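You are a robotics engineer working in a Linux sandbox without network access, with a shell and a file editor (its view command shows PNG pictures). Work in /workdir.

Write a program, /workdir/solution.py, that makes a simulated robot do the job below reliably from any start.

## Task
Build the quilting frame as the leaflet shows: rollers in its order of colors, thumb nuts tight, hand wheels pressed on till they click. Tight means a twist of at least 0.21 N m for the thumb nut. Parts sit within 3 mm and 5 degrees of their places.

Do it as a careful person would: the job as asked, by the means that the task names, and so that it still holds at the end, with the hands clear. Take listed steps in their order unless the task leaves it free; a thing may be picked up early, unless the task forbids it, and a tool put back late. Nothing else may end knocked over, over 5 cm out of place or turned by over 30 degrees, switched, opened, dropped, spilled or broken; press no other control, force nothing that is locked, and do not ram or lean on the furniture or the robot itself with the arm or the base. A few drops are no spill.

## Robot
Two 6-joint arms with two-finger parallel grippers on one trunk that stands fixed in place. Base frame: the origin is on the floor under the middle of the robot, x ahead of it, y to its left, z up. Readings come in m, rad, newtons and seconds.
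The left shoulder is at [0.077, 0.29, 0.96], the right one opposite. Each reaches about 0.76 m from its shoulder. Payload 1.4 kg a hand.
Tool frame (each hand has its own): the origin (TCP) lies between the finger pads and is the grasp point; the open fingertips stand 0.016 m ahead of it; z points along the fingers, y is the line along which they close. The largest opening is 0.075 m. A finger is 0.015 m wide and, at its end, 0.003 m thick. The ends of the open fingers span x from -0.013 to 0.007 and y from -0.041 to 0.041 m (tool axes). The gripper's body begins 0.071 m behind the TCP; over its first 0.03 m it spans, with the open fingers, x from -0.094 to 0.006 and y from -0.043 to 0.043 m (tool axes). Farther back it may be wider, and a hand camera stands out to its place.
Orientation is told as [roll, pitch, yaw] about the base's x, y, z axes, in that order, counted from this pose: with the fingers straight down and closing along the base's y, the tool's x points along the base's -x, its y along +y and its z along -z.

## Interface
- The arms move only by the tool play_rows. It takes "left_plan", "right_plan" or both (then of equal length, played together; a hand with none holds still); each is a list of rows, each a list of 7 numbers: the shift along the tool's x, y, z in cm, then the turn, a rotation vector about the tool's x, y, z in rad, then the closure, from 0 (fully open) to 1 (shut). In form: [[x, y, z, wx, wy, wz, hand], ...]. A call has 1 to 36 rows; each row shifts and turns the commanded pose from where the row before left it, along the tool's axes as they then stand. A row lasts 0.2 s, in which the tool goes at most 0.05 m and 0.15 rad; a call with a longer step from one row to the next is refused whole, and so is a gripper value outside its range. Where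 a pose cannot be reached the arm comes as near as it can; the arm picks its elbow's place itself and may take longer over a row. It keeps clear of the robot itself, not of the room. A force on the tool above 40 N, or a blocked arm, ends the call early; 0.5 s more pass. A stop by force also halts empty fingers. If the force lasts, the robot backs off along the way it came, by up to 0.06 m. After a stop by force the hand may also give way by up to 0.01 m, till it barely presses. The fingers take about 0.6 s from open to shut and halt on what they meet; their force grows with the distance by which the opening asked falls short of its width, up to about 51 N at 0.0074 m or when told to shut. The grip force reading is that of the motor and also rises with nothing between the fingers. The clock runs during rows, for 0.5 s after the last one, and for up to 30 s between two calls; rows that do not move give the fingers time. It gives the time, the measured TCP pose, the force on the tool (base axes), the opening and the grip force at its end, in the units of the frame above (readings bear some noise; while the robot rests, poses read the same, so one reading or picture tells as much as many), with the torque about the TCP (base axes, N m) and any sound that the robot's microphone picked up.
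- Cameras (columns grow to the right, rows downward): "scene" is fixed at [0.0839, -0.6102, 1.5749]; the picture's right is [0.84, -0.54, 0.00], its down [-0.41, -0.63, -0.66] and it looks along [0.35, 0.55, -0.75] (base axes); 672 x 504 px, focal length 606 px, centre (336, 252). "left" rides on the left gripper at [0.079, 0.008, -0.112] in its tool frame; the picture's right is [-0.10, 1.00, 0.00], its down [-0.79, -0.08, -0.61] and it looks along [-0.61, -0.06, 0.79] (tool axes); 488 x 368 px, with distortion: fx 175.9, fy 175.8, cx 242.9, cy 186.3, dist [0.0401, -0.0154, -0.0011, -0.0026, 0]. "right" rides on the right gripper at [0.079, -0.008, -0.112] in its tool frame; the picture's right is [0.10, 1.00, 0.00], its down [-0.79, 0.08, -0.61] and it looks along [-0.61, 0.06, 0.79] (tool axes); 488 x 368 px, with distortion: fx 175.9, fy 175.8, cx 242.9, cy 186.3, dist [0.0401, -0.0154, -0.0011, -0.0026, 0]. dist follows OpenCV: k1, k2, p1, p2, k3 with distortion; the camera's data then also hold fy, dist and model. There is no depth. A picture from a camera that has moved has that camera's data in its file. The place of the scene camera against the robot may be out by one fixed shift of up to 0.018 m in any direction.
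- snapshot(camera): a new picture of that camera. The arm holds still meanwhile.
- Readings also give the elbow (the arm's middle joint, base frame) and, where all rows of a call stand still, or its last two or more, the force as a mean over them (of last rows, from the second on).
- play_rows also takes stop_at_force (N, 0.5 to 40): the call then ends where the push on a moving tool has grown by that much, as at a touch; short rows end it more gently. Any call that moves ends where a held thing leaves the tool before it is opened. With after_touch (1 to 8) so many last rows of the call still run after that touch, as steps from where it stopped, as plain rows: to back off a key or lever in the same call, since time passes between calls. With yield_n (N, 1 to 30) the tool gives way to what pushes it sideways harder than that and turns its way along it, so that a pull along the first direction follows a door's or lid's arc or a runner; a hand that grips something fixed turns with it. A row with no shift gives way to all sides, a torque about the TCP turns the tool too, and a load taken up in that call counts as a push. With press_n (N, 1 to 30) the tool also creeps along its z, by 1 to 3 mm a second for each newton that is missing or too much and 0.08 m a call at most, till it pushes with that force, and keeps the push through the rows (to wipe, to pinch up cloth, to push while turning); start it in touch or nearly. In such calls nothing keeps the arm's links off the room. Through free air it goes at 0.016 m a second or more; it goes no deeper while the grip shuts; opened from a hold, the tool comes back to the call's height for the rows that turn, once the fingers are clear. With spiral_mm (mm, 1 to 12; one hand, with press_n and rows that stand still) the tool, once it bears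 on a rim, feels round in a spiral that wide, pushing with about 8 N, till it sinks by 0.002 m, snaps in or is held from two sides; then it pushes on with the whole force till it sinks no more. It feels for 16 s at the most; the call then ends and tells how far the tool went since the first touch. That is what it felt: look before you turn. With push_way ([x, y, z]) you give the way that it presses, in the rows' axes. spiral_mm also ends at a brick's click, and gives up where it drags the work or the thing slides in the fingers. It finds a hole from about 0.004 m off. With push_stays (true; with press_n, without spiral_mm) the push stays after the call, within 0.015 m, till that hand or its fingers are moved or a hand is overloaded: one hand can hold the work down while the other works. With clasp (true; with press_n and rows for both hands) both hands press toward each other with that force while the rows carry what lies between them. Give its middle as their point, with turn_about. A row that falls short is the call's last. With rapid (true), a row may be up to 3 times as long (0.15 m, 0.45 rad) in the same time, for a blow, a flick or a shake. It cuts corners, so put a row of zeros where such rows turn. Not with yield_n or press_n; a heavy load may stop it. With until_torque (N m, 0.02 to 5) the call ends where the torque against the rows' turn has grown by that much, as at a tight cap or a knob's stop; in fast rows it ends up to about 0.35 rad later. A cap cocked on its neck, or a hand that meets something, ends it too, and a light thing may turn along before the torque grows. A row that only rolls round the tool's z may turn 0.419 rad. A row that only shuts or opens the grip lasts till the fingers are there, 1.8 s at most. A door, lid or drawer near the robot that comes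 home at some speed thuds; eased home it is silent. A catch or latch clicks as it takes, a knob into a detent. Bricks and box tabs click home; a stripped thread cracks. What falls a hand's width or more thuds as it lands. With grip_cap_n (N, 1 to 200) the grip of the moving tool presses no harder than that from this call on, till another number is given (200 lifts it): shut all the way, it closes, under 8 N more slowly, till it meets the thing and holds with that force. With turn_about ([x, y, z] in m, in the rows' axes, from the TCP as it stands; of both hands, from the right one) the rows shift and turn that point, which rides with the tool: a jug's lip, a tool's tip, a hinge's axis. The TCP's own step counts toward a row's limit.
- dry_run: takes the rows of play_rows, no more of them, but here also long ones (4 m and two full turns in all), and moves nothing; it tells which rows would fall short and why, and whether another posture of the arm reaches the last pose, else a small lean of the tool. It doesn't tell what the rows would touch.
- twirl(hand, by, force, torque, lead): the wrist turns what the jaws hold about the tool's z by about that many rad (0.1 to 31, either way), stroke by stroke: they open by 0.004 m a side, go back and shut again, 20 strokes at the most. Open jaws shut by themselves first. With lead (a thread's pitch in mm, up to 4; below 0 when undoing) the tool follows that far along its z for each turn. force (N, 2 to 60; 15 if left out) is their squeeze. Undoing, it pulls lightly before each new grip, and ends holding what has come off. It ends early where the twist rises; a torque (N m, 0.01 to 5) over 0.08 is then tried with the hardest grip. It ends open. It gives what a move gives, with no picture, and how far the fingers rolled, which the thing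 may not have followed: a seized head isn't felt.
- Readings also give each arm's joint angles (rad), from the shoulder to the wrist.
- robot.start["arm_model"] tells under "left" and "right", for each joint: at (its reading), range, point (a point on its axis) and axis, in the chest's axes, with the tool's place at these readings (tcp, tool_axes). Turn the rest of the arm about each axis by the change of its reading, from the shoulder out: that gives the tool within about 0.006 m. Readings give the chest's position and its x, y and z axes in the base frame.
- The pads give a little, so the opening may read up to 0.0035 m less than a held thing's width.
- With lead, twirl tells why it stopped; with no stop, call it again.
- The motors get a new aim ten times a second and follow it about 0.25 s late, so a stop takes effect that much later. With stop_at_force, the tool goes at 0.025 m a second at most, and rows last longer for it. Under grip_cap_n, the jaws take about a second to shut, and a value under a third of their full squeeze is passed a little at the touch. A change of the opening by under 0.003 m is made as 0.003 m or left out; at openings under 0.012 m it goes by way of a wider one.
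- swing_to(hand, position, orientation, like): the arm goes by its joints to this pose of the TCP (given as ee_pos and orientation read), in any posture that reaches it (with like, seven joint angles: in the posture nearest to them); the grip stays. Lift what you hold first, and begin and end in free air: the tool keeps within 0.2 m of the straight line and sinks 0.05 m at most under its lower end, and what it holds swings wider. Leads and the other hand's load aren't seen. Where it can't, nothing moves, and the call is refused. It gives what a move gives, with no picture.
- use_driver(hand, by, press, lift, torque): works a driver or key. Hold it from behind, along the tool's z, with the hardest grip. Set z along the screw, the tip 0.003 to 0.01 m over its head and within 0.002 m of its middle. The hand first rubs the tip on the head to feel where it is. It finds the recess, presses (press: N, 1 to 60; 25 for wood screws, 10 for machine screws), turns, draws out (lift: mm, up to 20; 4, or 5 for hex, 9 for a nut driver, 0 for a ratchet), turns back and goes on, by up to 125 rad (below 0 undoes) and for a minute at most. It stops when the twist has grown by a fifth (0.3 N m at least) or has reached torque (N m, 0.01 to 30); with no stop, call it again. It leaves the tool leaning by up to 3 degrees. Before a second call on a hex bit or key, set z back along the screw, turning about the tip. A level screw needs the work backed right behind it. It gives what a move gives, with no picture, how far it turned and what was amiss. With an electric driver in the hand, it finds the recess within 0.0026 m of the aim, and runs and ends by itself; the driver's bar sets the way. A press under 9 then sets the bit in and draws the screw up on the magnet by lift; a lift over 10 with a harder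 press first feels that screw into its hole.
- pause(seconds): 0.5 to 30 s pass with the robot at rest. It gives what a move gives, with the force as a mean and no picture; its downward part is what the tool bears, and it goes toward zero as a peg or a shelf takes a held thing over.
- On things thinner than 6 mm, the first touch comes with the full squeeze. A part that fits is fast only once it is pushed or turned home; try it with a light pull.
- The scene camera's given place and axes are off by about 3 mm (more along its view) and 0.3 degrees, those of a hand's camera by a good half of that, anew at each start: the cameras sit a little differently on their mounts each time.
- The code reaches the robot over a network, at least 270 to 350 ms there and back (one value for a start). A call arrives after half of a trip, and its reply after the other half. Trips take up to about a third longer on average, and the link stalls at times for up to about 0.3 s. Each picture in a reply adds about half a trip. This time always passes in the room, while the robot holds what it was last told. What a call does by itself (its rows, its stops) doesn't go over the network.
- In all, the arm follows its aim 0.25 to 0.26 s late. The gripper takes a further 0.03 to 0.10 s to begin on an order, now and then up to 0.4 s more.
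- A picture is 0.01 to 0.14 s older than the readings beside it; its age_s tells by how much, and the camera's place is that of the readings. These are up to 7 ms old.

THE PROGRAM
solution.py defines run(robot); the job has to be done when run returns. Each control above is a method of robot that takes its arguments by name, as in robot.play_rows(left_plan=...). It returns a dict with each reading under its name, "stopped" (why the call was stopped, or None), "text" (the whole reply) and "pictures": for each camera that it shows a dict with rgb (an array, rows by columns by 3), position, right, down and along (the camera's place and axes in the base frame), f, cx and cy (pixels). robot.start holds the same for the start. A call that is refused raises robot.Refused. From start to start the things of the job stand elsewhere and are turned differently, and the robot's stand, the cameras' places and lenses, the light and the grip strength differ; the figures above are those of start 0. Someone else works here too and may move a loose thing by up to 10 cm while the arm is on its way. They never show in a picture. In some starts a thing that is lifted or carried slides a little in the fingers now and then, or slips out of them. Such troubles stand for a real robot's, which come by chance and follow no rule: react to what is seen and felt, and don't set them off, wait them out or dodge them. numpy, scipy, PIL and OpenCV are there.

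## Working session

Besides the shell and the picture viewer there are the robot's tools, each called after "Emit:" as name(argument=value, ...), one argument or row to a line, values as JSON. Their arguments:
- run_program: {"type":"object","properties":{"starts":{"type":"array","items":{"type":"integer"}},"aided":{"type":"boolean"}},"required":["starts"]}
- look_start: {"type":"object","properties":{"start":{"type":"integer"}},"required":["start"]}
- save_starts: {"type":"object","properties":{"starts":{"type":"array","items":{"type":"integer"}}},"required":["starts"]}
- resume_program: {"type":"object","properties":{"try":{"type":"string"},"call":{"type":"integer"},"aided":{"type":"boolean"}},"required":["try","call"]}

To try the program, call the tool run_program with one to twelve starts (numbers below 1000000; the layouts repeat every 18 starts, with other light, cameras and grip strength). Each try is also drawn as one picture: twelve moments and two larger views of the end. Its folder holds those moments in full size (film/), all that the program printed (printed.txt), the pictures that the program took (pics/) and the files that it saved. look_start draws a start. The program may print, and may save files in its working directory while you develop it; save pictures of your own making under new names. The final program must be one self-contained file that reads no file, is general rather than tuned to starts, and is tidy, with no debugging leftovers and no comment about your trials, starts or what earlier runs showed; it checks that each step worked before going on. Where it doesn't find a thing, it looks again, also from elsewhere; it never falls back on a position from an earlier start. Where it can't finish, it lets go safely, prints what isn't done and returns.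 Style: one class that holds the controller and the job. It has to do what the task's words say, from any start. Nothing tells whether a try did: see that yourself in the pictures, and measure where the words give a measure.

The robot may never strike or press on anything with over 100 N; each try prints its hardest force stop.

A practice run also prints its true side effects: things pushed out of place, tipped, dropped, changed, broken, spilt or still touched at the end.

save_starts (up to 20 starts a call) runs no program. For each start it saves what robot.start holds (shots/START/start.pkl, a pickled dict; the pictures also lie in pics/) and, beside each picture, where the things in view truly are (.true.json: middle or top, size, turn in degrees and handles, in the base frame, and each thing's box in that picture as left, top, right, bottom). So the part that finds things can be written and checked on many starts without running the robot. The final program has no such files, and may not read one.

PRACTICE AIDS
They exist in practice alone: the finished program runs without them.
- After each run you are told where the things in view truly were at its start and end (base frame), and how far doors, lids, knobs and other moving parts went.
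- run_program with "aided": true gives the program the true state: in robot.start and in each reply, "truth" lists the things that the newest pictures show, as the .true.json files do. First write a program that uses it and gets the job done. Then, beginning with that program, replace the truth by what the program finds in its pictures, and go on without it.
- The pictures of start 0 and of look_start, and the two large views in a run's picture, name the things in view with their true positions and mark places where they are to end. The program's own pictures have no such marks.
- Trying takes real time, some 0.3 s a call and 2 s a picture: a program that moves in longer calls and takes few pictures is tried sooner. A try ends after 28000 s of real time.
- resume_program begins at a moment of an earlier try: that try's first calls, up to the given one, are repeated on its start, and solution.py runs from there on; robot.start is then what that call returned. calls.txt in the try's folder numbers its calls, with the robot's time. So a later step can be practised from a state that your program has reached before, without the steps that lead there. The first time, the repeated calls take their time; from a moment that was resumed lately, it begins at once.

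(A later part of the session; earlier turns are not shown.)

```bash
cd /workdir && wc -l src/*.py && ls dev runs | head -150
```

```text
   144 src/a_geo.py
   173 src/b_shapes.py
   233 src/c_vision.py
   184 src/d_reach.py
   210 src/e_belief.py
   203 src/f_motion.py
   161 src/g_finding.py
   201 src/h_handling.py
   135 src/i_job.py
   365 src/j_fit.py
  2009 total
dev:
ba.py
ba0.pkl
ba16.pkl
ba4.pkl
ba9.pkl
c1.py
c2.py
c3.py
ctl0.py
e1.py
e2.py
e3.py
e4.py
e5.py
e6.py
e7.py
ed.py
f.sh
f1.py
f2.py
f3.py
f4.py
harness.py
kin.py
kin0.py
kin_.py
lg.sh
lib.py
load.py
mk.sh
models.py
mont.py
mount.pkl
mv.py
off.py
ov.py
p1.py
plot.py
q1.py
q2.py
q3.py
q4.py
q5.py
q6.py
q7.py
q8.py
q9.py
r1.py
rp.py
s1.py
stiff.py
sum.py
t1.py
t10.py
t2.py
t3.py
t4.py
t5.py
t6.py
t7.py
t8.py
t9.py
tr.py
tri.py
vis.py
w1.py
w2.py
x0.py
x1.py
x10.py
x11.py
x2.py
x3.py
x4.py
x5.py
x6.py
x7.py
x8.py
x9.py

runs:
002_start11
003_start2
004_start2
005_start0
005_start16
005_start4
005_start9
006_start2
006_start7
007_start2
007_start7
008_start0
009_start11
010_start18
010_start19
010_start24
010_start27
010_start28
010_start30
010_start35
011_start0
012_start0
013_start0
014_start2
014_start4
015_start2
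016_start2
017_start2
018_start2
019_start2
020_start2
021_start2
022_start2
023_start1
023_start3
023_start5
023_start6
024_start0
024_start10
024_start12
024_start13
024_start14
024_start8
025_start14
026_start0
027_start37
027_start39
027_start40
027_start41
027_start42
027_start43
027_start45
027_start51
027_start52
027_start53
028_start54
028_start55
028_start56
028_start57
028_start58
028_start59
028_start60
028_start61
028_start62
028_start63
028_start64
028_start66
```

```bash
cd /workdir && cat src/a_geo.py src/b_shapes.py
```

```text
"""Builds the quilting frame: cheeks, rollers, cap rails, washers, thumb nuts and hand wheels.

Every thing is a few convex solids. Their outlines are matched to the edges in each picture, and one
Kalman filter holds the places of all things together with the errors of the arms and cameras.
Grasps and paths are chosen by inverse kinematics against a height map of what stands on the table.
"""
import itertools
from contextlib import contextmanager
from types import SimpleNamespace as Bag

import cv2
import numpy as np
from scipy.spatial import ConvexHull
from scipy.spatial.transform import Rotation

MM = 1e-3
DEG = np.pi / 180
TABLE = 0.74
ARMS = ("left", "right")
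X, Y, Z = range(3)


# ---------------------------------------------------------------- poses

def frame(R=np.eye(3), p=(0, 0, 0)):
    T = np.eye(4)
    T[:3, :3], T[:3, 3] = R, p
    return T


def shift(x, y, z):
    return frame(p=(x, y, z))


def turn(axis, angle):
    """The rotation about a coordinate axis, for one angle or an array of them."""
    T = np.tile(np.eye(4), np.shape(angle) + (1, 1))
    i, j = (axis + 1) % 3, (axis + 2) % 3
    T[..., i, i] = T[..., j, j] = np.cos(angle)
    T[..., j, i] = np.sin(angle)
    T[..., i, j] = -T[..., j, i]
    return T


def inv(T):
    return np.linalg.inv(T)


def apply(T, P):
    """Points carried by one pose, or by each of many."""
    moved = np.asarray(P) @ np.swapaxes(T[..., :3, :3], -1, -2)
    return moved + (T[:3, 3] if T.ndim == 2 else T[..., None, :3, 3])


def norm(v):
    return np.linalg.norm(v, axis=-1)


def unit(v):
    return v / np.maximum(norm(v), 1e-12)[..., None]


def nudge(T, d):
    """The pose shifted by d[:3] and turned about its own origin by the rotation vector d[3:]."""
    return frame(Rotation.from_rotvec(d[3:]).as_matrix() @ T[:3, :3], T[:3, 3] + d[:3])


def gap(A, B):
    """The nudge that takes B to A."""
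    return np.r_[A[:3, 3] - B[:3, 3], Rotation.from_matrix(A[:3, :3] @ B[:3, :3].T).as_rotvec()]


def between(A, B, count):
    """Evenly spaced poses after A, the last of them B."""
    d = gap(B, A)
    return np.array([nudge(A, d * (i + 1) / count) for i in range(count)])


def heading(T):
    return np.arctan2(T[1, 0], T[0, 0])


def spread(mm, degrees):
    """Standard deviations of a pose; each argument is one number or three."""
    return np.r_[np.ones(3) * mm * MM, np.ones(3) * degrees * DEG]


# ---------------------------------------------------------------- arms

DOWN = turn(Y, np.pi)
SHOULDER = {"left": shift(0.06, 0.3, 0), "right": shift(0.06, -0.3, 0)}
UPPER_ARM, FOREARM, WRIST, HAND = 0.264, (0.245, 0, 0.06), 0.074, (-0.044, 0, -0.1663)
JOINT_AXES = (Z, Y, Y, Y, X, Z)
JOINT_LOW = np.array([-2.583, -1.535, -1.14, -3.106, -1.535, -2.059])
JOINT_HIGH = np.array([2.583, 2.059, 1.483, -0.035, 1.535, 2.059])
BACKLASH = np.array([0.1, 0, 0, 0.04, 0.09, 0.07]) * DEG
WRIST_SAG = np.array([0, 0, 0, 0.3, 0.8, 0]) * DEG
FRICTION = np.array([0.001, 0.005, 0.003, 0.01, 0.008, 0.01])
STIFFNESS = np.array([350, 350, 350, 40, 30, 10])
STROKE = 0.075


def links(root, angles):
    """The frames of the six joints and of the tool, for one posture or many."""
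    steps = ((0, 0, 0), (0.02, 0, 0), (0, 0, UPPER_ARM), FOREARM, (0, 0, -WRIST), (0, 0, 0))
    frames = [root]
    for i, (axis, step) in enumerate(zip(JOINT_AXES, steps)):
        frames.append(frames[-1] @ shift(*step) @ turn(axis, angles[..., i]))
    return frames[1:] + [frames[-1] @ shift(*HAND) @ DOWN]


def posture(root, T, straightest=-np.pi):
    """The joint angles for tool poses; a pose out of reach gives an elbow past its limit, or the straightest asked."""
    W = inv(root) @ T @ DOWN @ inv(shift(*HAND))
    swing = np.arctan2(W[..., 1, 3], W[..., 0, 3])
    M = turn(Z, -swing) @ W
    pitch = np.arctan2(M[..., 0, 2], M[..., 2, 2])
    out, up = M[..., 0, 3] + WRIST * np.sin(pitch) - 0.02, M[..., 2, 3] + WRIST * np.cos(pitch)
    d, a, b, crook = np.hypot(out, up), UPPER_ARM, norm(FOREARM), np.arctan2(FOREARM[0], FOREARM[2])
    elbow = np.maximum(np.arccos(np.clip((d * d - a * a - b * b) / (2 * a * b), -1, 1)) - crook, straightest)
    shoulder = np.arctan2(out, up) - np.arctan2(b * np.sin(elbow + crook), a + b * np.cos(elbow + crook))
    lean, roll = np.arcsin(np.clip(-M[..., 1, 2], -1, 1)), np.arctan2(M[..., 1, 0], M[..., 1, 1])
    return np.stack([swing, shoulder, elbow, pitch - shoulder - elbow, lean, roll], -1)


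def droop(root, angles):
    """How far the hand's weight bends the wrist joints."""
    frames = links(root, angles)
    mass = (frames[-1] @ (-0.04, 0, -0.11, 1))[..., :3]
    torque = [np.sum(np.cross(mass - F[..., :3, 3], (0, 0, -8.8)) * F[..., :3, k], -1)
              for F, k in zip(frames, JOINT_AXES)]
    return WRIST_SAG * np.stack(torque, -1)


def along_pads(T, way):
    """The direction nearest to the way in which the open fingers of a tool pose slip on or off a thing."""
    return unit(way - T[:3, Y] * (T[:3, Y] @ way))


def pointing(position, yaw, tilt):
    """A tool pose with the fingers tipped forward from straight down."""
    return shift(*position) @ turn(Z, yaw) @ turn(Y, -tilt) @ DOWN


# ---------------------------------------------------------------- shapes

# The tone of each paint against the table's, and how widely it scatters.
PAINTS = {
    "table": ((0, 0, 0), (0.12, 0.03, 0.035)),
    "pine": ((0.01, 0.32, 0.58), (0.13, 0.04, 0.06)),
    "beech": ((-0.1, 0.475, 0.69), (0.17, 0.05, 0.09)),
    "walnut": ((-0.24, 0.44, 0.48), (0.11, 0.06, 0.09)),
    "tape": ((-0.04, 0.33, 1.5), (0.12, 0.06, 0.3)),
    "zinc": ((-0.05, 0.15, 0.25), (0.08, 0.05, 0.07)),
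    "black": ((-0.37, 0.11, 0.13), (0.1, 0.05, 0.07)),
    "red": ((-0.27, 1.2, 0.68), (0.12, 0.22, 0.15)),
    "orange": ((-0.28, 1.15, 2.0), (0.16, 0.22, 0.45)),
    "white": ((0.14, 0.15, 0.24), (0.09, 0.03, 0.045)),
    "blue": ((-0.26, -0.53, -0.6), (0.14, 0.14, 0.14)),
    "hole": ((-0.7, 0.55, 0.6), (0.15, 0.15, 0.25)),
    "steel": None, "unknown": None, "robot": None,
}
PAINT = {name: i for i, name in enumerate(PAINTS)}
INKS = {"orange": (-0.35, 0.77, 0.7), "white": (-0.09, 0.03, 0.09), "blue": (-0.42, -0.09, -0.27)}
COLORS = tuple(INKS)
ROUND = ("washer", "nut", "wheel")

BOARD_TOP, STUD_TOP = 0.018, 0.105
STUD_X, STUD_Y = 0.093, 0.1
CHEEK_HEIGHT, RAIL_HEIGHT, WASHER_HEIGHT, NUT_HEIGHT, WHEEL_HEIGHT = 0.055, 0.014, 0.002, 0.017, 0.018
NOTCHES, NOTCH_DEPTH = (-0.058, 0, 0.058), 0.0125
JOURNAL, LONG_END, SHORT_END = 0.006, -0.125, 0.1122
SLOTS, CRADLE_AXIS, RIB_TOP = (-0.052, 0, 0.052), 0.02, 0.015
LEAFLET_WIDTH, LEAFLET_LENGTH, LEAFLET_LEAN = 0.42, 0.304, 30 * DEG
STRIPES, STRIPE_MIDDLE = np.array([0.031, 0.0487, 0.0665]), -0.1


def hull(corners, paint):
    """A convex solid, without outline."""
    corners = np.array(corners, float)
    shell = ConvexHull(corners)
    planes = shell.equations[np.unique(shell.equations.round(5), axis=0, return_index=True)[1]]
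    centre = (corners.min(0) + corners.max(0)) / 2
    return Bag(corners=corners, faces=corners[shell.simplices], planes=planes, paint=PAINT[paint], centre=centre,
               radius=norm(corners - centre).max(), lines=np.zeros((0, 7)), lathe=None)


def line(a, b):
    """Samples of a straight edge: place, direction and length of each."""
    length = norm(b - a)
    count = int(np.ceil(length / 0.002))
    t = (np.arange(count)[:, None] + 0.5) / count
    return np.c_[a + t * (b - a), np.tile(np.r_[(b - a) / length, length / count], (count, 1))]


def box(x, y, z, paint, T=np.eye(4)):
    corners = apply(T, list(itertools.product(x, y, z)))
    solid = hull(corners, paint)
    pairs = [(i, i | bit) for i in range(8) for bit in (1, 2, 4) if not i & bit and (z[1] - z[0] > MM or i & 1)]
    solid.lines = np.vstack([line(corners[i], corners[j]) for i, j in pairs])
    return solid


def lathe(profile, paint, T=np.eye(4), rims=(0, -1)):
    """A round solid about the z axis of T, from its (height, radius) pairs."""
    def ring(z, r, count):
        a = np.arange(count) * 2 * np.pi / count
        place, way = np.c_[r * np.cos(a), r * np.sin(a), z + 0 * a], np.c_[-np.sin(a), np.cos(a), 0 * a]
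        return np.c_[apply(T, place), way @ T[:3, :3].T, np.full(count, 2 * np.pi * r / count)]

    solid = hull(np.vstack([ring(z, r * 1.004, 24)[:, :3] for z, r in profile]), paint)
    solid.lines = np.vstack([solid.lines] + [ring(*profile[i], 48) for i in rims])
    solid.lathe = T, np.vstack([line(np.r_[a, 0], np.r_[b, 0]) for a, b in zip(profile, profile[1:])])
    return solid


def rod(low, high, radius, paint, T=np.eye(4)):
    return lathe([(low, radius), (high, radius)], paint, T)


def spot(radius, x, z, paint="hole"):
    """The mouth of a bore, as a painted disc."""
    solid = lathe([(z - 0.1 * MM, radius), (z + 0.03 * MM, radius)], paint, shift(x, 0, 0), rims=(1,))
    solid.lathe = None
    return solid


def both(half, middle=0):
    return middle - half, middle + half


def skin(solids, step):
    """Points all over the surface of the solids, about a step apart."""
    points = []
    for a, b, c in np.concatenate([solid.faces for solid in solids]):
        n = int(np.ceil(2 * norm(np.array([b - a, c - a, c - b])).max() / step))
        u, v = np.triu_indices(n + 1)
        points.append(a + u[:, None] / n * (b - a) + (n - v[:, None]) / n * (c - a))
    points = np.vstack(points)
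    corners = np.vstack([solid.corners for solid in solids if len(solid.corners) < 20] + [np.zeros((0, 3))])
    return np.vstack([corners, points[np.unique(np.rint(points / step), axis=0, return_index=True)[1]]])


def make_shapes():
    """The solids of each kind of thing. Long things lie along x; a roller's origin is on its axis."""
    stud = [(BOARD_TOP, 0.0029), (STUD_TOP - 0.0025, 0.0029), (STUD_TOP - 0.0006, 0.0022), (STUD_TOP + 0.0004, 0.0006)]
    teeth = np.r_[-0.108, np.ravel([both(0.0066, x) for x in NOTCHES]), 0.108].reshape(-1, 2)
    sill = CHEEK_HEIGHT - NOTCH_DEPTH
    axle = turn(Y, 90 * DEG)
    shapes = {
        "base": [box(both(0.1124), both(0.1248), (0.005, BOARD_TOP), "pine"),
                 box((-0.1067, -0.0907), both(0.08), (BOARD_TOP, BOARD_TOP + 0.2 * MM), "tape")]
        + [lathe(stud, "steel", shift(x, y, 0), rims=()) for x in both(STUD_X) for y in both(STUD_Y)],
        "cheek": [box(both(0.108), both(0.01), (0, sill), "beech")]
        + [box(x, both(0.01), (sill, CHEEK_HEIGHT), "beech") for x in teeth]
        + [spot(0.0038, x, CHEEK_HEIGHT) for x in both(STUD_X)],
        "rail": [box(both(0.108), both(0.01), (0, RAIL_HEIGHT), "walnut")]
        + [spot(0.0038, x, RAIL_HEIGHT) for x in both(STUD_X)],
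        "washer": [rod(0, WASHER_HEIGHT, 0.011, "zinc"), spot(0.0035, 0, WASHER_HEIGHT, "unknown")],
        "nut": [rod(0, 0.006, 0.008, "black"), rod(0.006, NUT_HEIGHT, 0.0133, "black"), spot(0.0031, 0, NUT_HEIGHT)],
        "wheel": [lathe([(0, 0.009), (0.0035, 0.0138), (0.007, 0.0155), (0.015, 0.0155), (0.0178, 0.0145)], "red",
                        rims=range(5))],
        "cradle": [box(both(0.115), both(0.075), (0, 0.005), "pine")]
        + [box(both(0.005, x), both(0.075), (0.005, 0.014), "pine") for x in both(0.1)]
        + [box(both(0.005, x), both(0.003, y), (0.014, 0.023), "pine")
           for x in both(0.1) for middle in SLOTS for y in both(0.01, middle)],
        "strip": [box(both(0.105), both(0.022), (0, 0.005), "pine"),
                  box(both(0.1), both(0.0025), (0.005, RIB_TOP), "pine")],
        "leaflet": [box((0, 0.001), both(LEAFLET_WIDTH / 2), (0.003, LEAFLET_LENGTH), "white", turn(Y, LEAFLET_LEAN))],
    }
    for color in COLORS:
        shapes[color] = [rod(LONG_END, SHORT_END, JOURNAL, "pine", axle), rod(-0.0888, 0.0888, 0.0115, "pine", axle),
                         rod(-0.0797, 0.0797, 0.0125, color, axle)]
    return shapes


def make_finger(side):
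    """One finger with its slide, its pad in the plane y = 0."""
    tip = [(x, y, 0.016) for x in (-0.006, 0.007) for y in (0, 0.003)]
    knuckle = [(-0.026, 0, -0.017), (-0.02, 0.004, -0.017), (0.007, 0, -0.017), (0.007, 0.007, -0.017)]
    root = [(-0.042, 0, -0.045), (-0.078, 0, -0.06), (0.008, 0, -0.06), (0.009, 0.026, -0.058), (-0.078, 0.024, -0.06)]
    slide = list(itertools.product((-0.08, 0.005), (-0.02, 0.024), (-0.075, -0.06)))
    return [hull(np.array(part) * (1, side, 1), "robot") for part in (tip + knuckle, knuckle + root, slide)]


def resting(solids, roll):
    """The pose of a thing that lies on the table, rolled by this many degrees."""
    T = turn(X, roll * DEG)
    return shift(0, 0, -min(apply(T, solid.corners)[:, 2].min() for solid in solids)) @ T


ROLLS = {"cheek": (0, 90), "rail": (0, 90), "nut": (0, 48.5, 90, 180), "wheel": (0, 90, 180)}
SHAPES = make_shapes()
SKINS = {kind: skin(solids, 0.006) for kind, solids in SHAPES.items() if kind != "leaflet"}
SIZES = {kind: max(norm(solid.corners[:, :2]).max() for solid in solids) for kind, solids in SHAPES.items()}
MARKS = {kind: solids[:1] for kind, solids in SHAPES.items()}
MARKS.update({color: SHAPES[color][2:] for color in COLORS}, base=SHAPES["base"][:2], nut=SHAPES["nut"][1:2],
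             leaflet=[box((0.004, 0.03), both(LEAFLET_WIDTH / 2), (0.006, 0.01), "white")])
ROUGH = {kind: spread((4, 4, 4), 2 if size > 0.05 else 10) for kind, size in SIZES.items()}
ROUGH["leaflet"] = spread(22, 1.5)
LIES = {kind: [resting(solids, roll) for roll in ROLLS.get(kind, (0,))] for kind, solids in SHAPES.items()}
LIES.update(base=[np.eye(4)], leaflet=[np.eye(4)])
RESTS = {kind: [shift(0, 0, CRADLE_AXIS)] * (kind in COLORS) + [shift(0, 0, RIB_TOP)] * (kind == "washer") + poses
         for kind, poses in LIES.items()}
FINGERS = {side: make_finger(side) for side in (-1, 1)}
PALM = [box((-0.094, 0.006), both(0.043), (-0.088, -0.071), "robot"),
        rod(-0.2, -0.088, 0.03, "robot", shift(-0.044, 0, 0))]
LENS = [box(both(0.013), both(0.013, 0), (-0.026, 0), "robot", shift(0.079, 0, -0.112) @ turn(Y, -38 * DEG)),
        box((-0.02, 0.085), both(0.008), (-0.13, -0.117), "robot")]
TRUNK = [box((-0.2, 0.09), both(0.16), (0, 1.5), "robot")]
LIMBS = {1: [box(both(0.04), both(0.04), (-0.04, UPPER_ARM + 0.04), "robot")],
         2: [box((-0.04, 0.06), both(0.045), (-0.04, 0.09), "robot"),
             box((0.03, 0.28), both(0.035), (0.025, 0.095), "robot")],
         3: [box((-0.033, 0.09), both(0.032), (-0.106, -0.04), "robot"),
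             box(both(0.033), both(0.035), (-0.04, 0.033), "robot")]}
```

```bash
cd /workdir && cat src/c_vision.py src/d_reach.py
```

```text
# ---------------------------------------------------------------- pictures

def tone(rgb):
    """Log brightness and two log color ratios; differences of it do not depend on exposure or cast."""
    r, g, b = np.moveaxis(np.log(np.asarray(rgb, np.float32) + 6), -1, 0)
    return np.stack([(r + g + b) * 0.133, (r - g) * 1.2, (r + g) / 2 - b], -1)


TONES, SCATTER = np.array([paint or np.full((2, 3), np.nan) for paint in PAINTS.values()], np.float32).swapaxes(0, 1)


def make_view(picture):
    axes = Rotation.from_matrix(np.c_[picture["right"], picture["down"], picture["along"]]).as_matrix()
    rgb = np.asarray(picture["rgb"], np.float32)
    return Bag(T=frame(axes, picture["position"]), rgb=rgb, tone=tone(cv2.GaussianBlur(rgb, (0, 0), 0.7)),
               focal=np.array([picture["f"], picture.get("fy", picture["f"])]), size=np.array(rgb.shape[1::-1]),
               middle=np.array([picture["cx"], picture["cy"]]) - 0.5, dist=picture.get("dist", np.zeros(5)))


def distort(view, m):
    x, y = m[..., 0], m[..., 1]
    k1, k2, p1, p2, k3 = view.dist
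    r = x * x + y * y
    gain = 1 + r * (k1 + r * (k2 + r * k3))
    return np.stack([x * gain + 2 * p1 * x * y + p2 * (r + 2 * x * x),
                     y * gain + 2 * p2 * x * y + p1 * (r + 2 * y * y)], -1)


def project(view, P):
    """The pixels of points; far outside the picture for points that the lens does not take in."""
    Q = apply(inv(view.T), P)
    m = Q[..., :2] / np.maximum(Q[..., 2:], 1e-6)
    outside = norm(m)[..., None] > 1.85
    return np.where(outside, -1e3, distort(view, np.where(outside, 0, m)) * view.focal + view.middle)


def rays(view, pixels):
    seen = (pixels - view.middle) / view.focal
    m = seen
    for _ in range(4):
        m = m + seen - distort(view, m)
    return unit(np.concatenate([m, np.ones_like(m[..., :1])], -1)) @ view.T[:3, :3].T


def in_picture(view, pixels, border=4):
    return np.all((pixels > border) & (pixels < view.size - 1 - border), -1)


def cast(eye, ways, bodies):
    """For each ray the depth, body, paint and normal of the first solid it meets; bodies are (pose, solids)."""
    depth, normal = np.full(len(ways), 9.0), np.zeros((len(ways), 3))
    body, paint = np.full(len(ways), -1), np.full(len(ways), PAINT["unknown"])
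    for i, (T, solids) in enumerate(bodies):
        origin, local = (eye - T[:3, 3]) @ T[:3, :3], ways @ T[:3, :3]
        for solid in solids:
            centre = solid.centre - origin
            along = local @ centre
            near = np.flatnonzero((centre @ centre - along ** 2 < solid.radius ** 2) & (along - solid.radius < depth))
            if not len(near):
                continue
            slope = local[near] @ solid.planes[:, :3].T + 1e-12
            cross = -(solid.planes[:, :3] @ origin + solid.planes[:, 3]) / slope
            entries = np.where(slope < 0, cross, -9)
            face, entry = entries.argmax(1), entries.max(1)
            hit = (entry < np.where(slope > 0, cross, 9).min(1)) & (entry > 0) & (entry < depth[near])
            near = near[hit]
            depth[near], body[near], paint[near] = entry[hit], i, solid.paint
            normal[near] = solid.planes[face[hit], :3] @ T[:3, :3].T
    return depth, body, paint, normal


def outline(solid, eye):
    """Samples of a solid's edges and of its silhouette as seen from the eye."""
    if solid.lathe is None:
        return solid.lines
    T, profile = solid.lathe
    z, r, _, dz, dr, _, length = np.tile(profile, (2, 1)).T
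    e = apply(inv(T), eye)
    cosine = (r - dr / dz * (z - e[2])) / max(np.hypot(e[0], e[1]), 1e-9)
    a = np.arctan2(e[1], e[0]) + np.repeat([1, -1], len(profile)) * np.arccos(np.clip(cosine, -1, 1))
    place = np.c_[r * np.cos(a), r * np.sin(a), z]
    way = unit(np.cross(np.c_[np.cos(a), np.sin(a), -dr / dz], place - e))
    return np.vstack([solid.lines, np.c_[apply(T, place), way @ T[:3, :3].T, length][np.abs(cosine) < 1]])


def sample_outline(view, T, solids, most):
    """A body's outline, thinned out evenly in the picture: point, normal in the picture and weight."""
    lines = np.vstack([outline(solid, apply(inv(T), view.T[:3, 3])) for solid in solids])
    P = apply(T, lines[:, :3])
    pixels = project(view, P)
    way = (project(view, P + 1e-4 * lines[:, 3:6] @ T[:3, :3].T) - pixels) / 1e-4
    length = np.minimum(norm(way) * lines[:, 6], 6) * in_picture(view, pixels)
    pitch = max(2, length.sum() / most)
    keep = np.diff(np.floor(np.r_[0, length.cumsum()] / pitch)) > 0
    return np.c_[lines[:, :3], P, unit(way)[:, ::-1] * (1, -1), np.full(len(P), min(pitch / 3, 1.5))][keep]


def visible_edges(view, bodies, count, most=500):
    """The edge samples that the picture should show of the first bodies, with the change of tone across each."""
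    samples = [sample_outline(view, T, solids, most) for T, solids in bodies[:count]]
    owner = np.repeat(np.arange(count), [len(rows) for rows in samples])
    local, P, across, weight = np.split(np.vstack(samples), [3, 6, 8], axis=1)
    probes = project(view, P) + np.array([-2.2, -0.5, 0.5, 2.2])[:, None, None] * across
    depth, body, paint, normal = (a.reshape(4, len(P), *a.shape[1:])
                                  for a in cast(view.T[:3, 3], rays(view, probes).reshape(-1, 3), bodies))

    def alike(a, b):
        smooth = (np.sum(normal[a] * normal[b], 1) > 0.5) | np.isin(paint[a], (PAINT["steel"], PAINT["unknown"]))
        return (paint[a] == paint[b]) & smooth

    far = norm(P - view.T[:3, 3])
    play = MM + 3 * far / view.focal[0]
    own = ((body[1:3] == owner) & (np.abs(depth[1:3] - far) < play)).any(0) & (depth[1:3].min(0) > far - play)
    change = TONES[paint[2]] - TONES[paint[1]]
    change[:, 0] += 0.22 * (normal[2, :, 2].clip(0) - normal[1, :, 2].clip(0))
    weight = weight[:, 0] * np.where(alike(0, 1) & alike(2, 3), 1, 0.3) * np.where(paint[1] == paint[2], 0.4, 1)
    edges = Bag(owner=owner, local=local, across=across, change=np.nan_to_num(change), weight=weight)
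    return subset(edges, own & ~alike(1, 2) & ~(paint == PAINT["robot"]).any(0))


def subset(edges, keep):
    return Bag(**{key: value[keep] for key, value in vars(edges).items()})


def profiles(image, edges, offsets):
    """The picture along each edge's normal."""
    grid = (edges.pixels[:, None] + offsets[:, None] * edges.across[:, None]).astype(np.float32)
    side = (edges.across[:, None, ::-1] * (0.7, -0.7)).astype(np.float32)
    return sum(cv2.remap(image, grid + k * side, None, cv2.INTER_CUBIC, borderMode=cv2.BORDER_REPLICATE)
               for k in (-1, 1)) / 2


def likeness(view, edges, offsets):
    """From 0 to 1: how well the picture shows each edge's change of tone at these evenly spaced offsets."""
    n = int(round(1 / (offsets[1] - offsets[0])))
    wide = profiles(view.tone, edges, offsets[0] - 1 + np.arange(len(offsets) + 2 * n) / n)
    step = wide[:, 2 * n:] - wide[:, :-2 * n]
    size, expected = norm(step), norm(edges.change)[:, None]
    along = np.einsum("ijk,ik->ij", step, unit(edges.change)).clip(0)
    strength = np.where(expected > 0.08, along ** 3 / (size ** 2 + 1e-9), 0.7 * size)
    return strength ** 2 / (strength ** 2 + (0.3 * expected).clip(0.07, 0.25) ** 2)


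def locate(view, edges, reach):
    """The offset in pixels of the nearest fitting edge from each sample, and how much to trust it."""
    offsets = np.arange(-reach - 0.5, reach + 0.51, 0.25)
    wide = profiles(view.rgb, edges, offsets[0] - 0.75 + np.arange(len(offsets) + 6) / 4)
    slope, like = norm(wide[:, 6:] - wide[:, :-6]), likeness(view, edges, offsets)
    peak = (slope[:, 1:-1] >= slope[:, :-2]) & (slope[:, 1:-1] > slope[:, 2:])
    merit = peak * (like * np.sqrt(slope) * np.exp(-(offsets / reach) ** 2))[:, 1:-1]
    i, j = np.arange(len(slope)), merit.argmax(1) + 1
    a, b, c = slope[i, j - 1], slope[i, j], slope[i, j + 1]
    offset = offsets[j] + 0.25 * np.clip(0.5 * (a - c) / np.minimum(a - 2 * b + c, -1e-6), -1, 1)
    return offset, (merit.max(1) > 0) * like[i, j] * b * b / (b * b + 100)


def place_edges(view, edges, poses):
    """Sets the samples' pixels for these poses of their bodies, and how a twist of its body moves each."""
    P = apply(poses[edges.owner], edges.local[:, None])[:, 0]
    edges.pixels = project(view, P)
    moved = project(view, P + 1e-5 * np.eye(3)[:, None]) - edges.pixels
    push = np.sum(moved * edges.across, -1).T.clip(-0.2, 0.2) / 1e-5
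    edges.lever = np.c_[push, np.cross(P, push)]


def search(view, edges, effect, rng, rounds=7, count=500):
    """The mix of modes, in standard deviations, that best lays the edges on the picture (cross-entropy search)."""
    reach = min(60, np.ceil(3 * np.sqrt(np.mean(np.sum(effect ** 2, 1))) + 2))
    offsets = np.arange(-reach, reach + 0.1, 0.5)
    like = likeness(view, edges, offsets).astype(np.float32)
    like[:, [0, -1]] = 0
    modes = effect.shape[1]
    mean, best, width = np.zeros(modes), np.zeros(modes), np.eye(modes)
    starts = np.arange(len(effect)) * len(offsets)
    for _ in range(rounds):
        blur = max(0.6, 0.6 * np.sqrt(np.average(np.sum((effect @ width) ** 2, 1), weights=edges.weight)))
        soft = cv2.GaussianBlur(like, (2 * int(3 * blur) + 1, 1), blur).ravel()
        tries = np.vstack([best, mean + rng.standard_normal((count, modes)) @ width.T])
        cells = (2 * (tries @ effect.T + reach) + 0.5).clip(0, len(offsets) - 1).astype(int)
        merit = soft[starts + cells] @ edges.weight
        top = tries[np.argsort(0.003 * merit.max() * np.sum(tries ** 2, 1) - merit)[:count // 14]]
        best, mean = top[0], top.mean(0)
        width = np.linalg.cholesky(1.2 * np.atleast_2d(np.cov(top.T)) + 0.03 * width @ width.T)
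    return mean


def plane_pixels(view, T, xs, ys):
    """The pixels of a grid in the xy plane of T."""
    grid = np.stack([*np.meshgrid(xs, ys, indexing="ij"), np.zeros((len(xs), len(ys)))], -1)
    return project(view, apply(T, grid)).astype(np.float32)


def paint_shares(view):
    """For each paint, how much each pixel looks like it; the bluest wide patch before the robot is the table."""
    pixels = plane_pixels(view, shift(0, 0, TABLE), np.arange(0.1, 0.9, 0.008), np.arange(-0.8, 0.8, 0.008))
    columns, rows = pixels[in_picture(view, pixels)].astype(int).T
    tones = view.tone[rows, columns][view.cover[rows, columns] <= TABLE + MM]
    warmth, levels = tones[:, 1] + tones[:, 2], np.arange(-0.45, 0.25, 0.01)
    counts = (np.abs(warmth - levels[:, None]) < 0.03).sum(1)
    if counts.max() < 20:
        return np.zeros((len(PAINTS),) + view.cover.shape, np.uint8)
    level = levels[np.argmax(counts > 0.3 * counts.max())] + 0.03
    relative = view.tone - np.median(tones[np.abs(warmth - level) < 0.06], 0)
    fits = np.nan_to_num([(1 + np.sum(((relative - mean) / sigma) ** 2, -1) / 6) ** -4
                          for mean, sigma in zip(TONES, SCATTER)])
    fits[[PAINT["zinc"], PAINT["white"]]] = fits[PAINT["zinc"]] + fits[PAINT["white"]]
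    return np.uint8(255 * fits / (fits.sum(0) - fits[PAINT["zinc"]] + 0.02))


def plan_view(views, paint, planes, xs, ys):
    """A map of how much the paint shows in all of the planes at once, and how well each cell is seen."""
    total, weights = np.zeros((2, len(xs), len(ys)), np.float32)
    for view in views:
        share, weight = 1, 1 / norm(view.T[:3, 3] - apply(planes[0], (xs.mean(), ys.mean(), 0))) * view.focal[0] / 500
        for T in planes:
            pixels = plane_pixels(view, T, xs, ys)
            cover = cv2.remap(view.cover, pixels, None, cv2.INTER_NEAREST, borderValue=9)
            weight = weight * (cover <= T[2, 3] + MM / 4 + T[2, 0] * xs[:, None] + T[2, 1] * ys)
            share = np.minimum(share, cv2.remap(view.shares[paint], pixels, None, cv2.INTER_LINEAR) / np.float32(255))
        total, weights = total + weight * share, weights + weight
    return (total / (weights + 1e-6)).astype(np.float32), weights


def stencil(corners, cell):
    """A kernel that gives the mean inside the corners' outline less the mean of a band around it."""
    half = int(np.abs(corners[:, :2]).max() / cell) + 6
    inside = np.zeros((2 * half + 1,) * 2, np.uint8)
    polygon = cv2.convexHull(np.rint((corners[:, 1::-1] / cell + half) * 16).astype(np.int32))
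    cv2.fillConvexPoly(inside, polygon, 1, shift=4)
    band = cv2.dilate(inside, cv2.getStructuringElement(cv2.MORPH_ELLIPSE, (9, 9))) - inside
    return (inside / inside.sum() - 0.7 * band / band.sum()).astype(np.float32)


# ---------------------------------------------------------------- grasps and free space

def grasps(width, height, ahead, places=(0,), flips=(0,), tilts=(0, 55), within=np.eye(4), widest=STROKE, sink=0):
    """Tool poses in a thing's frame: the fingers cross its middle plane at the height and reach ahead beyond that.

    They open no wider than widest, and go down by sink at the last, onto what the thing lies on.
    """
    return [(within @ pointing((x, 0, height(tilt)), flip, tilt) @ shift(0, 0, ahead - FINGERTIP),
             width, widest, sink, 0.25 * min(tilt ** 2, 1) + 4 * abs(x) + 100 * sink)
            for x, flip, tilt in itertools.product(places, flips, np.arange(tilts[0], tilts[1] + 1, 5) * DEG)]


def low_grasps(width, floor, ahead, **more):
    """Grasps whose lowest corner stays at the floor height."""
    return grasps(width, lambda tilt: floor + ahead * np.cos(tilt) + 0.007 * abs(np.sin(tilt)), ahead, **more)


def grasp_table(rows):
    fields = [("pose", float, (4, 4))] + [(name, float) for name in ("width", "widest", "sink", "cost")]
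    return np.array(rows, fields).view(np.recarray)


def make_grasps():
    """For each part its usual grasps, and those with the further ones that take it when it has fallen over."""
    either = dict(flips=(0, np.pi))
    usual = {
        "cheek": grasps(0.02, lambda tilt: 0.036, 0.012, places=(-0.03, 0, 0.03)),
        "rail": low_grasps(0.02, 0.003, 0.006, places=(-0.04, -0.02, 0, 0.02, 0.04), tilts=(0, 45)),
        "washer": grasps(0.022, lambda tilt: 0.001, 0.005),
        "nut": low_grasps(0.0266, 0.0035, 0.006),
        "wheel": low_grasps(0.0306, 0.003, 0.005, tilts=(-30, 55)),
    }
    for tilt in range(0, 51, 10):
        corner = shift(max(0.007 * np.cos(tilt * DEG) - MM / np.tan(max(tilt, 1) * DEG), 0), 0, 0)
        usual["washer"] += low_grasps(0.022, 0.002, 0, tilts=(tilt, tilt), within=corner, sink=0.004)
    for color in COLORS:
        usual[color] = grasps(0.025, lambda tilt: 0, 0.006, places=(-0.04, -0.02, 0, 0.02, 0.04), tilts=(0, 45), **either)
    further = {
        "cheek": low_grasps(CHEEK_HEIGHT, 0.003, 0.006, places=both(0.029), tilts=(0, 45), **either,
                            within=inv(LIES["cheek"][1]) @ shift(0, -CHEEK_HEIGHT / 2, 0)),
        "rail": low_grasps(RAIL_HEIGHT, 0.0115, 0.004, places=(-0.03, 0, 0.03), tilts=(0, 25), **either,
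                           within=inv(LIES["rail"][1]) @ shift(0, -RAIL_HEIGHT / 2, 0)),
    }
    for x in both(0.029):
        tooth = shift(x, 0, 0) @ turn(Z, 90 * DEG)
        further["cheek"] += low_grasps(0.0448, 0.0445, 0.004, tilts=(-50, 80), within=tooth, widest=0.0535)
    for kind, width in (("nut", 0.0266), ("wheel", 0.0306)):
        further[kind] = [row for within in (np.eye(4), inv(LIES[kind][-1]))
                         for row in low_grasps(width, 0.003, 0.005, tilts=(-90, 90), within=within)]
    return ({kind: grasp_table(rows) for kind, rows in usual.items()},
            {kind: grasp_table(rows + further.get(kind, [])) for kind, rows in usual.items()})


def jaws_for(grasp, spare):
    return np.minimum(grasp.width + 2 * spare, grasp.widest)


FINGERTIP = 0.016
GRASPS, ALL_GRASPS = make_grasps()
BACKING = grasp_table(grasps(0, lambda tilt: 0, 0, tilts=(-30, 45)))
TWINS = {"cheek": turn(Z, np.array([0, np.pi])), "rail": turn(Z, np.array([0, np.pi])),
         **dict.fromkeys(ROUND, turn(Z, np.arange(0, 360, 10) * DEG)),
         **dict.fromkeys(COLORS, turn(X, np.arange(-50, 51, 10) * DEG))}
# How a fallen part may be laid down besides upright: its roll as it is let go, and the roll at which it comes to rest.
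DROPS = {"cheek": [(90, 90)], "rail": [(45, 0), (90, 90)], **dict.fromkeys(("nut", "wheel"), [(20, 0), (90, 90), (105, 90)])}


def padded(solids, step, margin):
    """Surface points, each with the distance that it likes to keep from other things."""
    points = skin(solids, step)
    return np.c_[points, np.full(len(points), margin)]


FINGER_SKINS = {side: np.vstack([padded(solids[:1], 0.005, 0.005), padded(solids[1:], 0.011, 0.009)])
                for side, solids in FINGERS.items()}
HAND_SKIN = np.vstack([padded(PALM, 0.013, 0.012), padded(LENS, 0.008, 0.01)])
HAND_CORNERS = np.vstack([PALM[0].corners, LENS[0].corners])
LIMB_SKINS = {i: padded(solids, 0.035, 0.025) for i, solids in LIMBS.items()}
ELBOW_ROOM = np.array([0.2, 0.2, 0.35, 0.15, 0.2, 0.15])


def clearance(points, bodies, most=0.04):
    """The distance of each point from the table's plane and the nearest body; never overrated."""
    distance = np.minimum(points[:, 2] - TABLE, most)
    low = np.flatnonzero(points[:, 2] < TABLE + 0.15)
    for T, solids in bodies:
        corners = apply(T, np.vstack([solid.corners for solid in solids]))
        first, last = corners.min(0) - most, corners.max(0) + most
        near = low if last[2] < TABLE + 0.15 else np.arange(len(points))
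        for k in (Y, X, Z):
            near = near[np.abs(points[near, k] - (first[k] + last[k]) / 2) < (last[k] - first[k]) / 2]
        local = apply(inv(T), points[near])
        for solid in solids:
            close = norm(local - solid.centre) < solid.radius + most
            depth = (local[close] @ solid.planes[:, :3].T + solid.planes[:, 3]).max(1)
            distance[near[close]] = np.minimum(distance[near[close]], depth)
    return distance


def room(root, angles, opening, bodies, load=np.zeros((0, 4)), extra=0):
    """For each posture, the least distance of arm and load from the bodies, as a share of the distance liked."""
    frames = links(root, angles)
    parts = [(frames[-1], np.vstack([HAND_SKIN, load]))] + [(frames[i], points) for i, points in LIMB_SKINS.items()]
    for side, points in FINGER_SKINS.items():
        parts.append((frames[-1].copy(), points))
        parts[-1][0][:, :3, 3] += side / 2 * np.reshape(opening, (-1, 1)) * frames[-1][:, :3, Y]
    points = np.concatenate([apply(T, part[:, :3]) for T, part in parts], 1)
    liked = np.concatenate([part[:, 3] for _, part in parts]) + extra
    return (clearance(points.reshape(-1, 3), bodies).reshape(len(angles), -1) / liked).min(1)


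def comfort(angles):
    """How far the postures keep from the joints' limits, as a share of what is liked."""
    return (np.minimum(angles - JOINT_LOW, JOINT_HIGH - angles) / ELBOW_ROOM).min(-1)


def levers(root, angles, point, force, torque=0):
    """The torque that each joint gives for a force at a point and a torque, for one posture or many."""
    return np.stack([np.sum((np.cross(point - F[..., :3, 3], force) + torque) * F[..., :3, k], -1)
                     for F, k in zip(links(root, angles), JOINT_AXES)], -1)


def longest_run(good):
    """The length and first index of the longest run of true values round a circle."""
    lengths = [np.argmin(np.r_[np.roll(good, -i), False]) for i in range(len(good))]
    return max(lengths), int(np.argmax(lengths))


HOVER, LOW_HOVER = 0.07, 0.035
GRASP_GAP, RELEASE_GAP, TURNING_GAP = 0.007, 0.005, 0.009
UP, RIGHT = np.array([0.0, 0, 1]), np.array([0.0, -1, 0])


# ---------------------------------------------------------------- the job

INVENTORY = ({"base": 1}, {"leaflet": 1, "orange": 1, "blue": 1, "cheek": 2, "rail": 2},
             {"cradle": 1, "white": 1, "strip": 1, "wheel": 3, "nut": 4, "washer": 4})
PARTS = ("base", "cheek", *COLORS, "rail", "washer", "nut", "wheel")
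HOLDERS = {"washer": ("strip", (0.11, 0.008), [shift(x, 0, RIB_TOP) for x in (-0.081, -0.027, 0.027, 0.081)]),
           "white": ("cradle", (0.03, 0.07), [shift(0, y, CRADLE_AXIS) for y in SLOTS])}
CHEEK_TOP = BOARD_TOP + CHEEK_HEIGHT
RAIL_TOP = CHEEK_TOP + RAIL_HEIGHT
AXLE_HEIGHT = CHEEK_TOP - NOTCH_DEPTH + JOURNAL
STUDS = list(itertools.product((STUD_X, -STUD_X), (STUD_Y, -STUD_Y)))
THREAD, PITCH, TIGHT = 0.006, 0.001, 0.21
BORE = 0.014


def fitting(kind, seat, entry, steps, short=0, way=UP):
    """A part's seat on the base and the poses that lead there.

    The part meets the frame at the distance entry along the way, and is let go short of the seat. Each step is that
    distance, a shift to the left (all in mm) and a roll in degrees that lifts the part's left end.
    """
    def pose(out, aside=0, roll=0):
        return nudge(seat, np.r_[(out * way - aside * RIGHT) * MM, roll * DEG, 0, 0])

    first = np.atleast_1d(steps[0])
    return Bag(kind=kind, seat=seat, way=way, goal=pose(short), rest=pose(short * (kind == "nut")),
               entry=entry * MM, rise=(entry - short + 20) * MM * way,
               approach=[pose(first[0] + out, *first[1:]) for out in (15, 7, 3)],
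               steps=[pose(*np.atleast_1d(step)) for step in steps], thing=None, done=False)


def make_stages(colors):
    """The leaflet's steps; those of one stage are done with the frame at one stand.

    A roller dips its left end between the cheeks and slides up to the left one, so that its right end clears too.
    A rail leans outward on its studs to pass the ends of the rollers.
    """
    cheeks = [fitting("cheek", shift(0, y, BOARD_TOP), 87, [92, 89, 86, 83, 79, 70, 50, 30, 12, 4, -1])
              for y in (STUD_Y, -STUD_Y)]
    rollers = [fitting(color, shift(x, 0, AXLE_HEIGHT) @ turn(Z, 90 * DEG), 18,
                       [(26, -3, -3), (22, -3, -3), (18, -3, -3), (14, -3, -3), (14, 3, -3), (10, 3, -2), (5, 0, -1), (1, -1), (-1, -1)])
               for color, x in zip(colors, NOTCHES)]
    rails = [fitting("rail", shift(0, side * STUD_Y, CHEEK_TOP), 32,
                     [37, 34, 31, 28, 24, *((out, 4.5 * side) for out in (14, 7, 2, -1.5)), -1.5]) for side in (1, -1)]
    washers = [fitting("washer", shift(x, y, RAIL_TOP), 18, [23, 20, 17, 14, 11, 8], short=8) for x, y in STUDS]
    nuts = [fitting("nut", shift(x, y, RAIL_TOP + WASHER_HEIGHT), 16, [21, 18, 15, 12, 8, 4], short=6) for x, y in STUDS]
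    wheels = [fitting("wheel", shift(x, LONG_END + BORE, AXLE_HEIGHT) @ turn(X, 90 * DEG), 14, [18, 15, 13, 10, 7, 3], way=RIGHT)
              for x in NOTCHES[::-1]]
    return [cheeks, rollers, rails + washers, nuts[::2], nuts[1::2], wheels]
```

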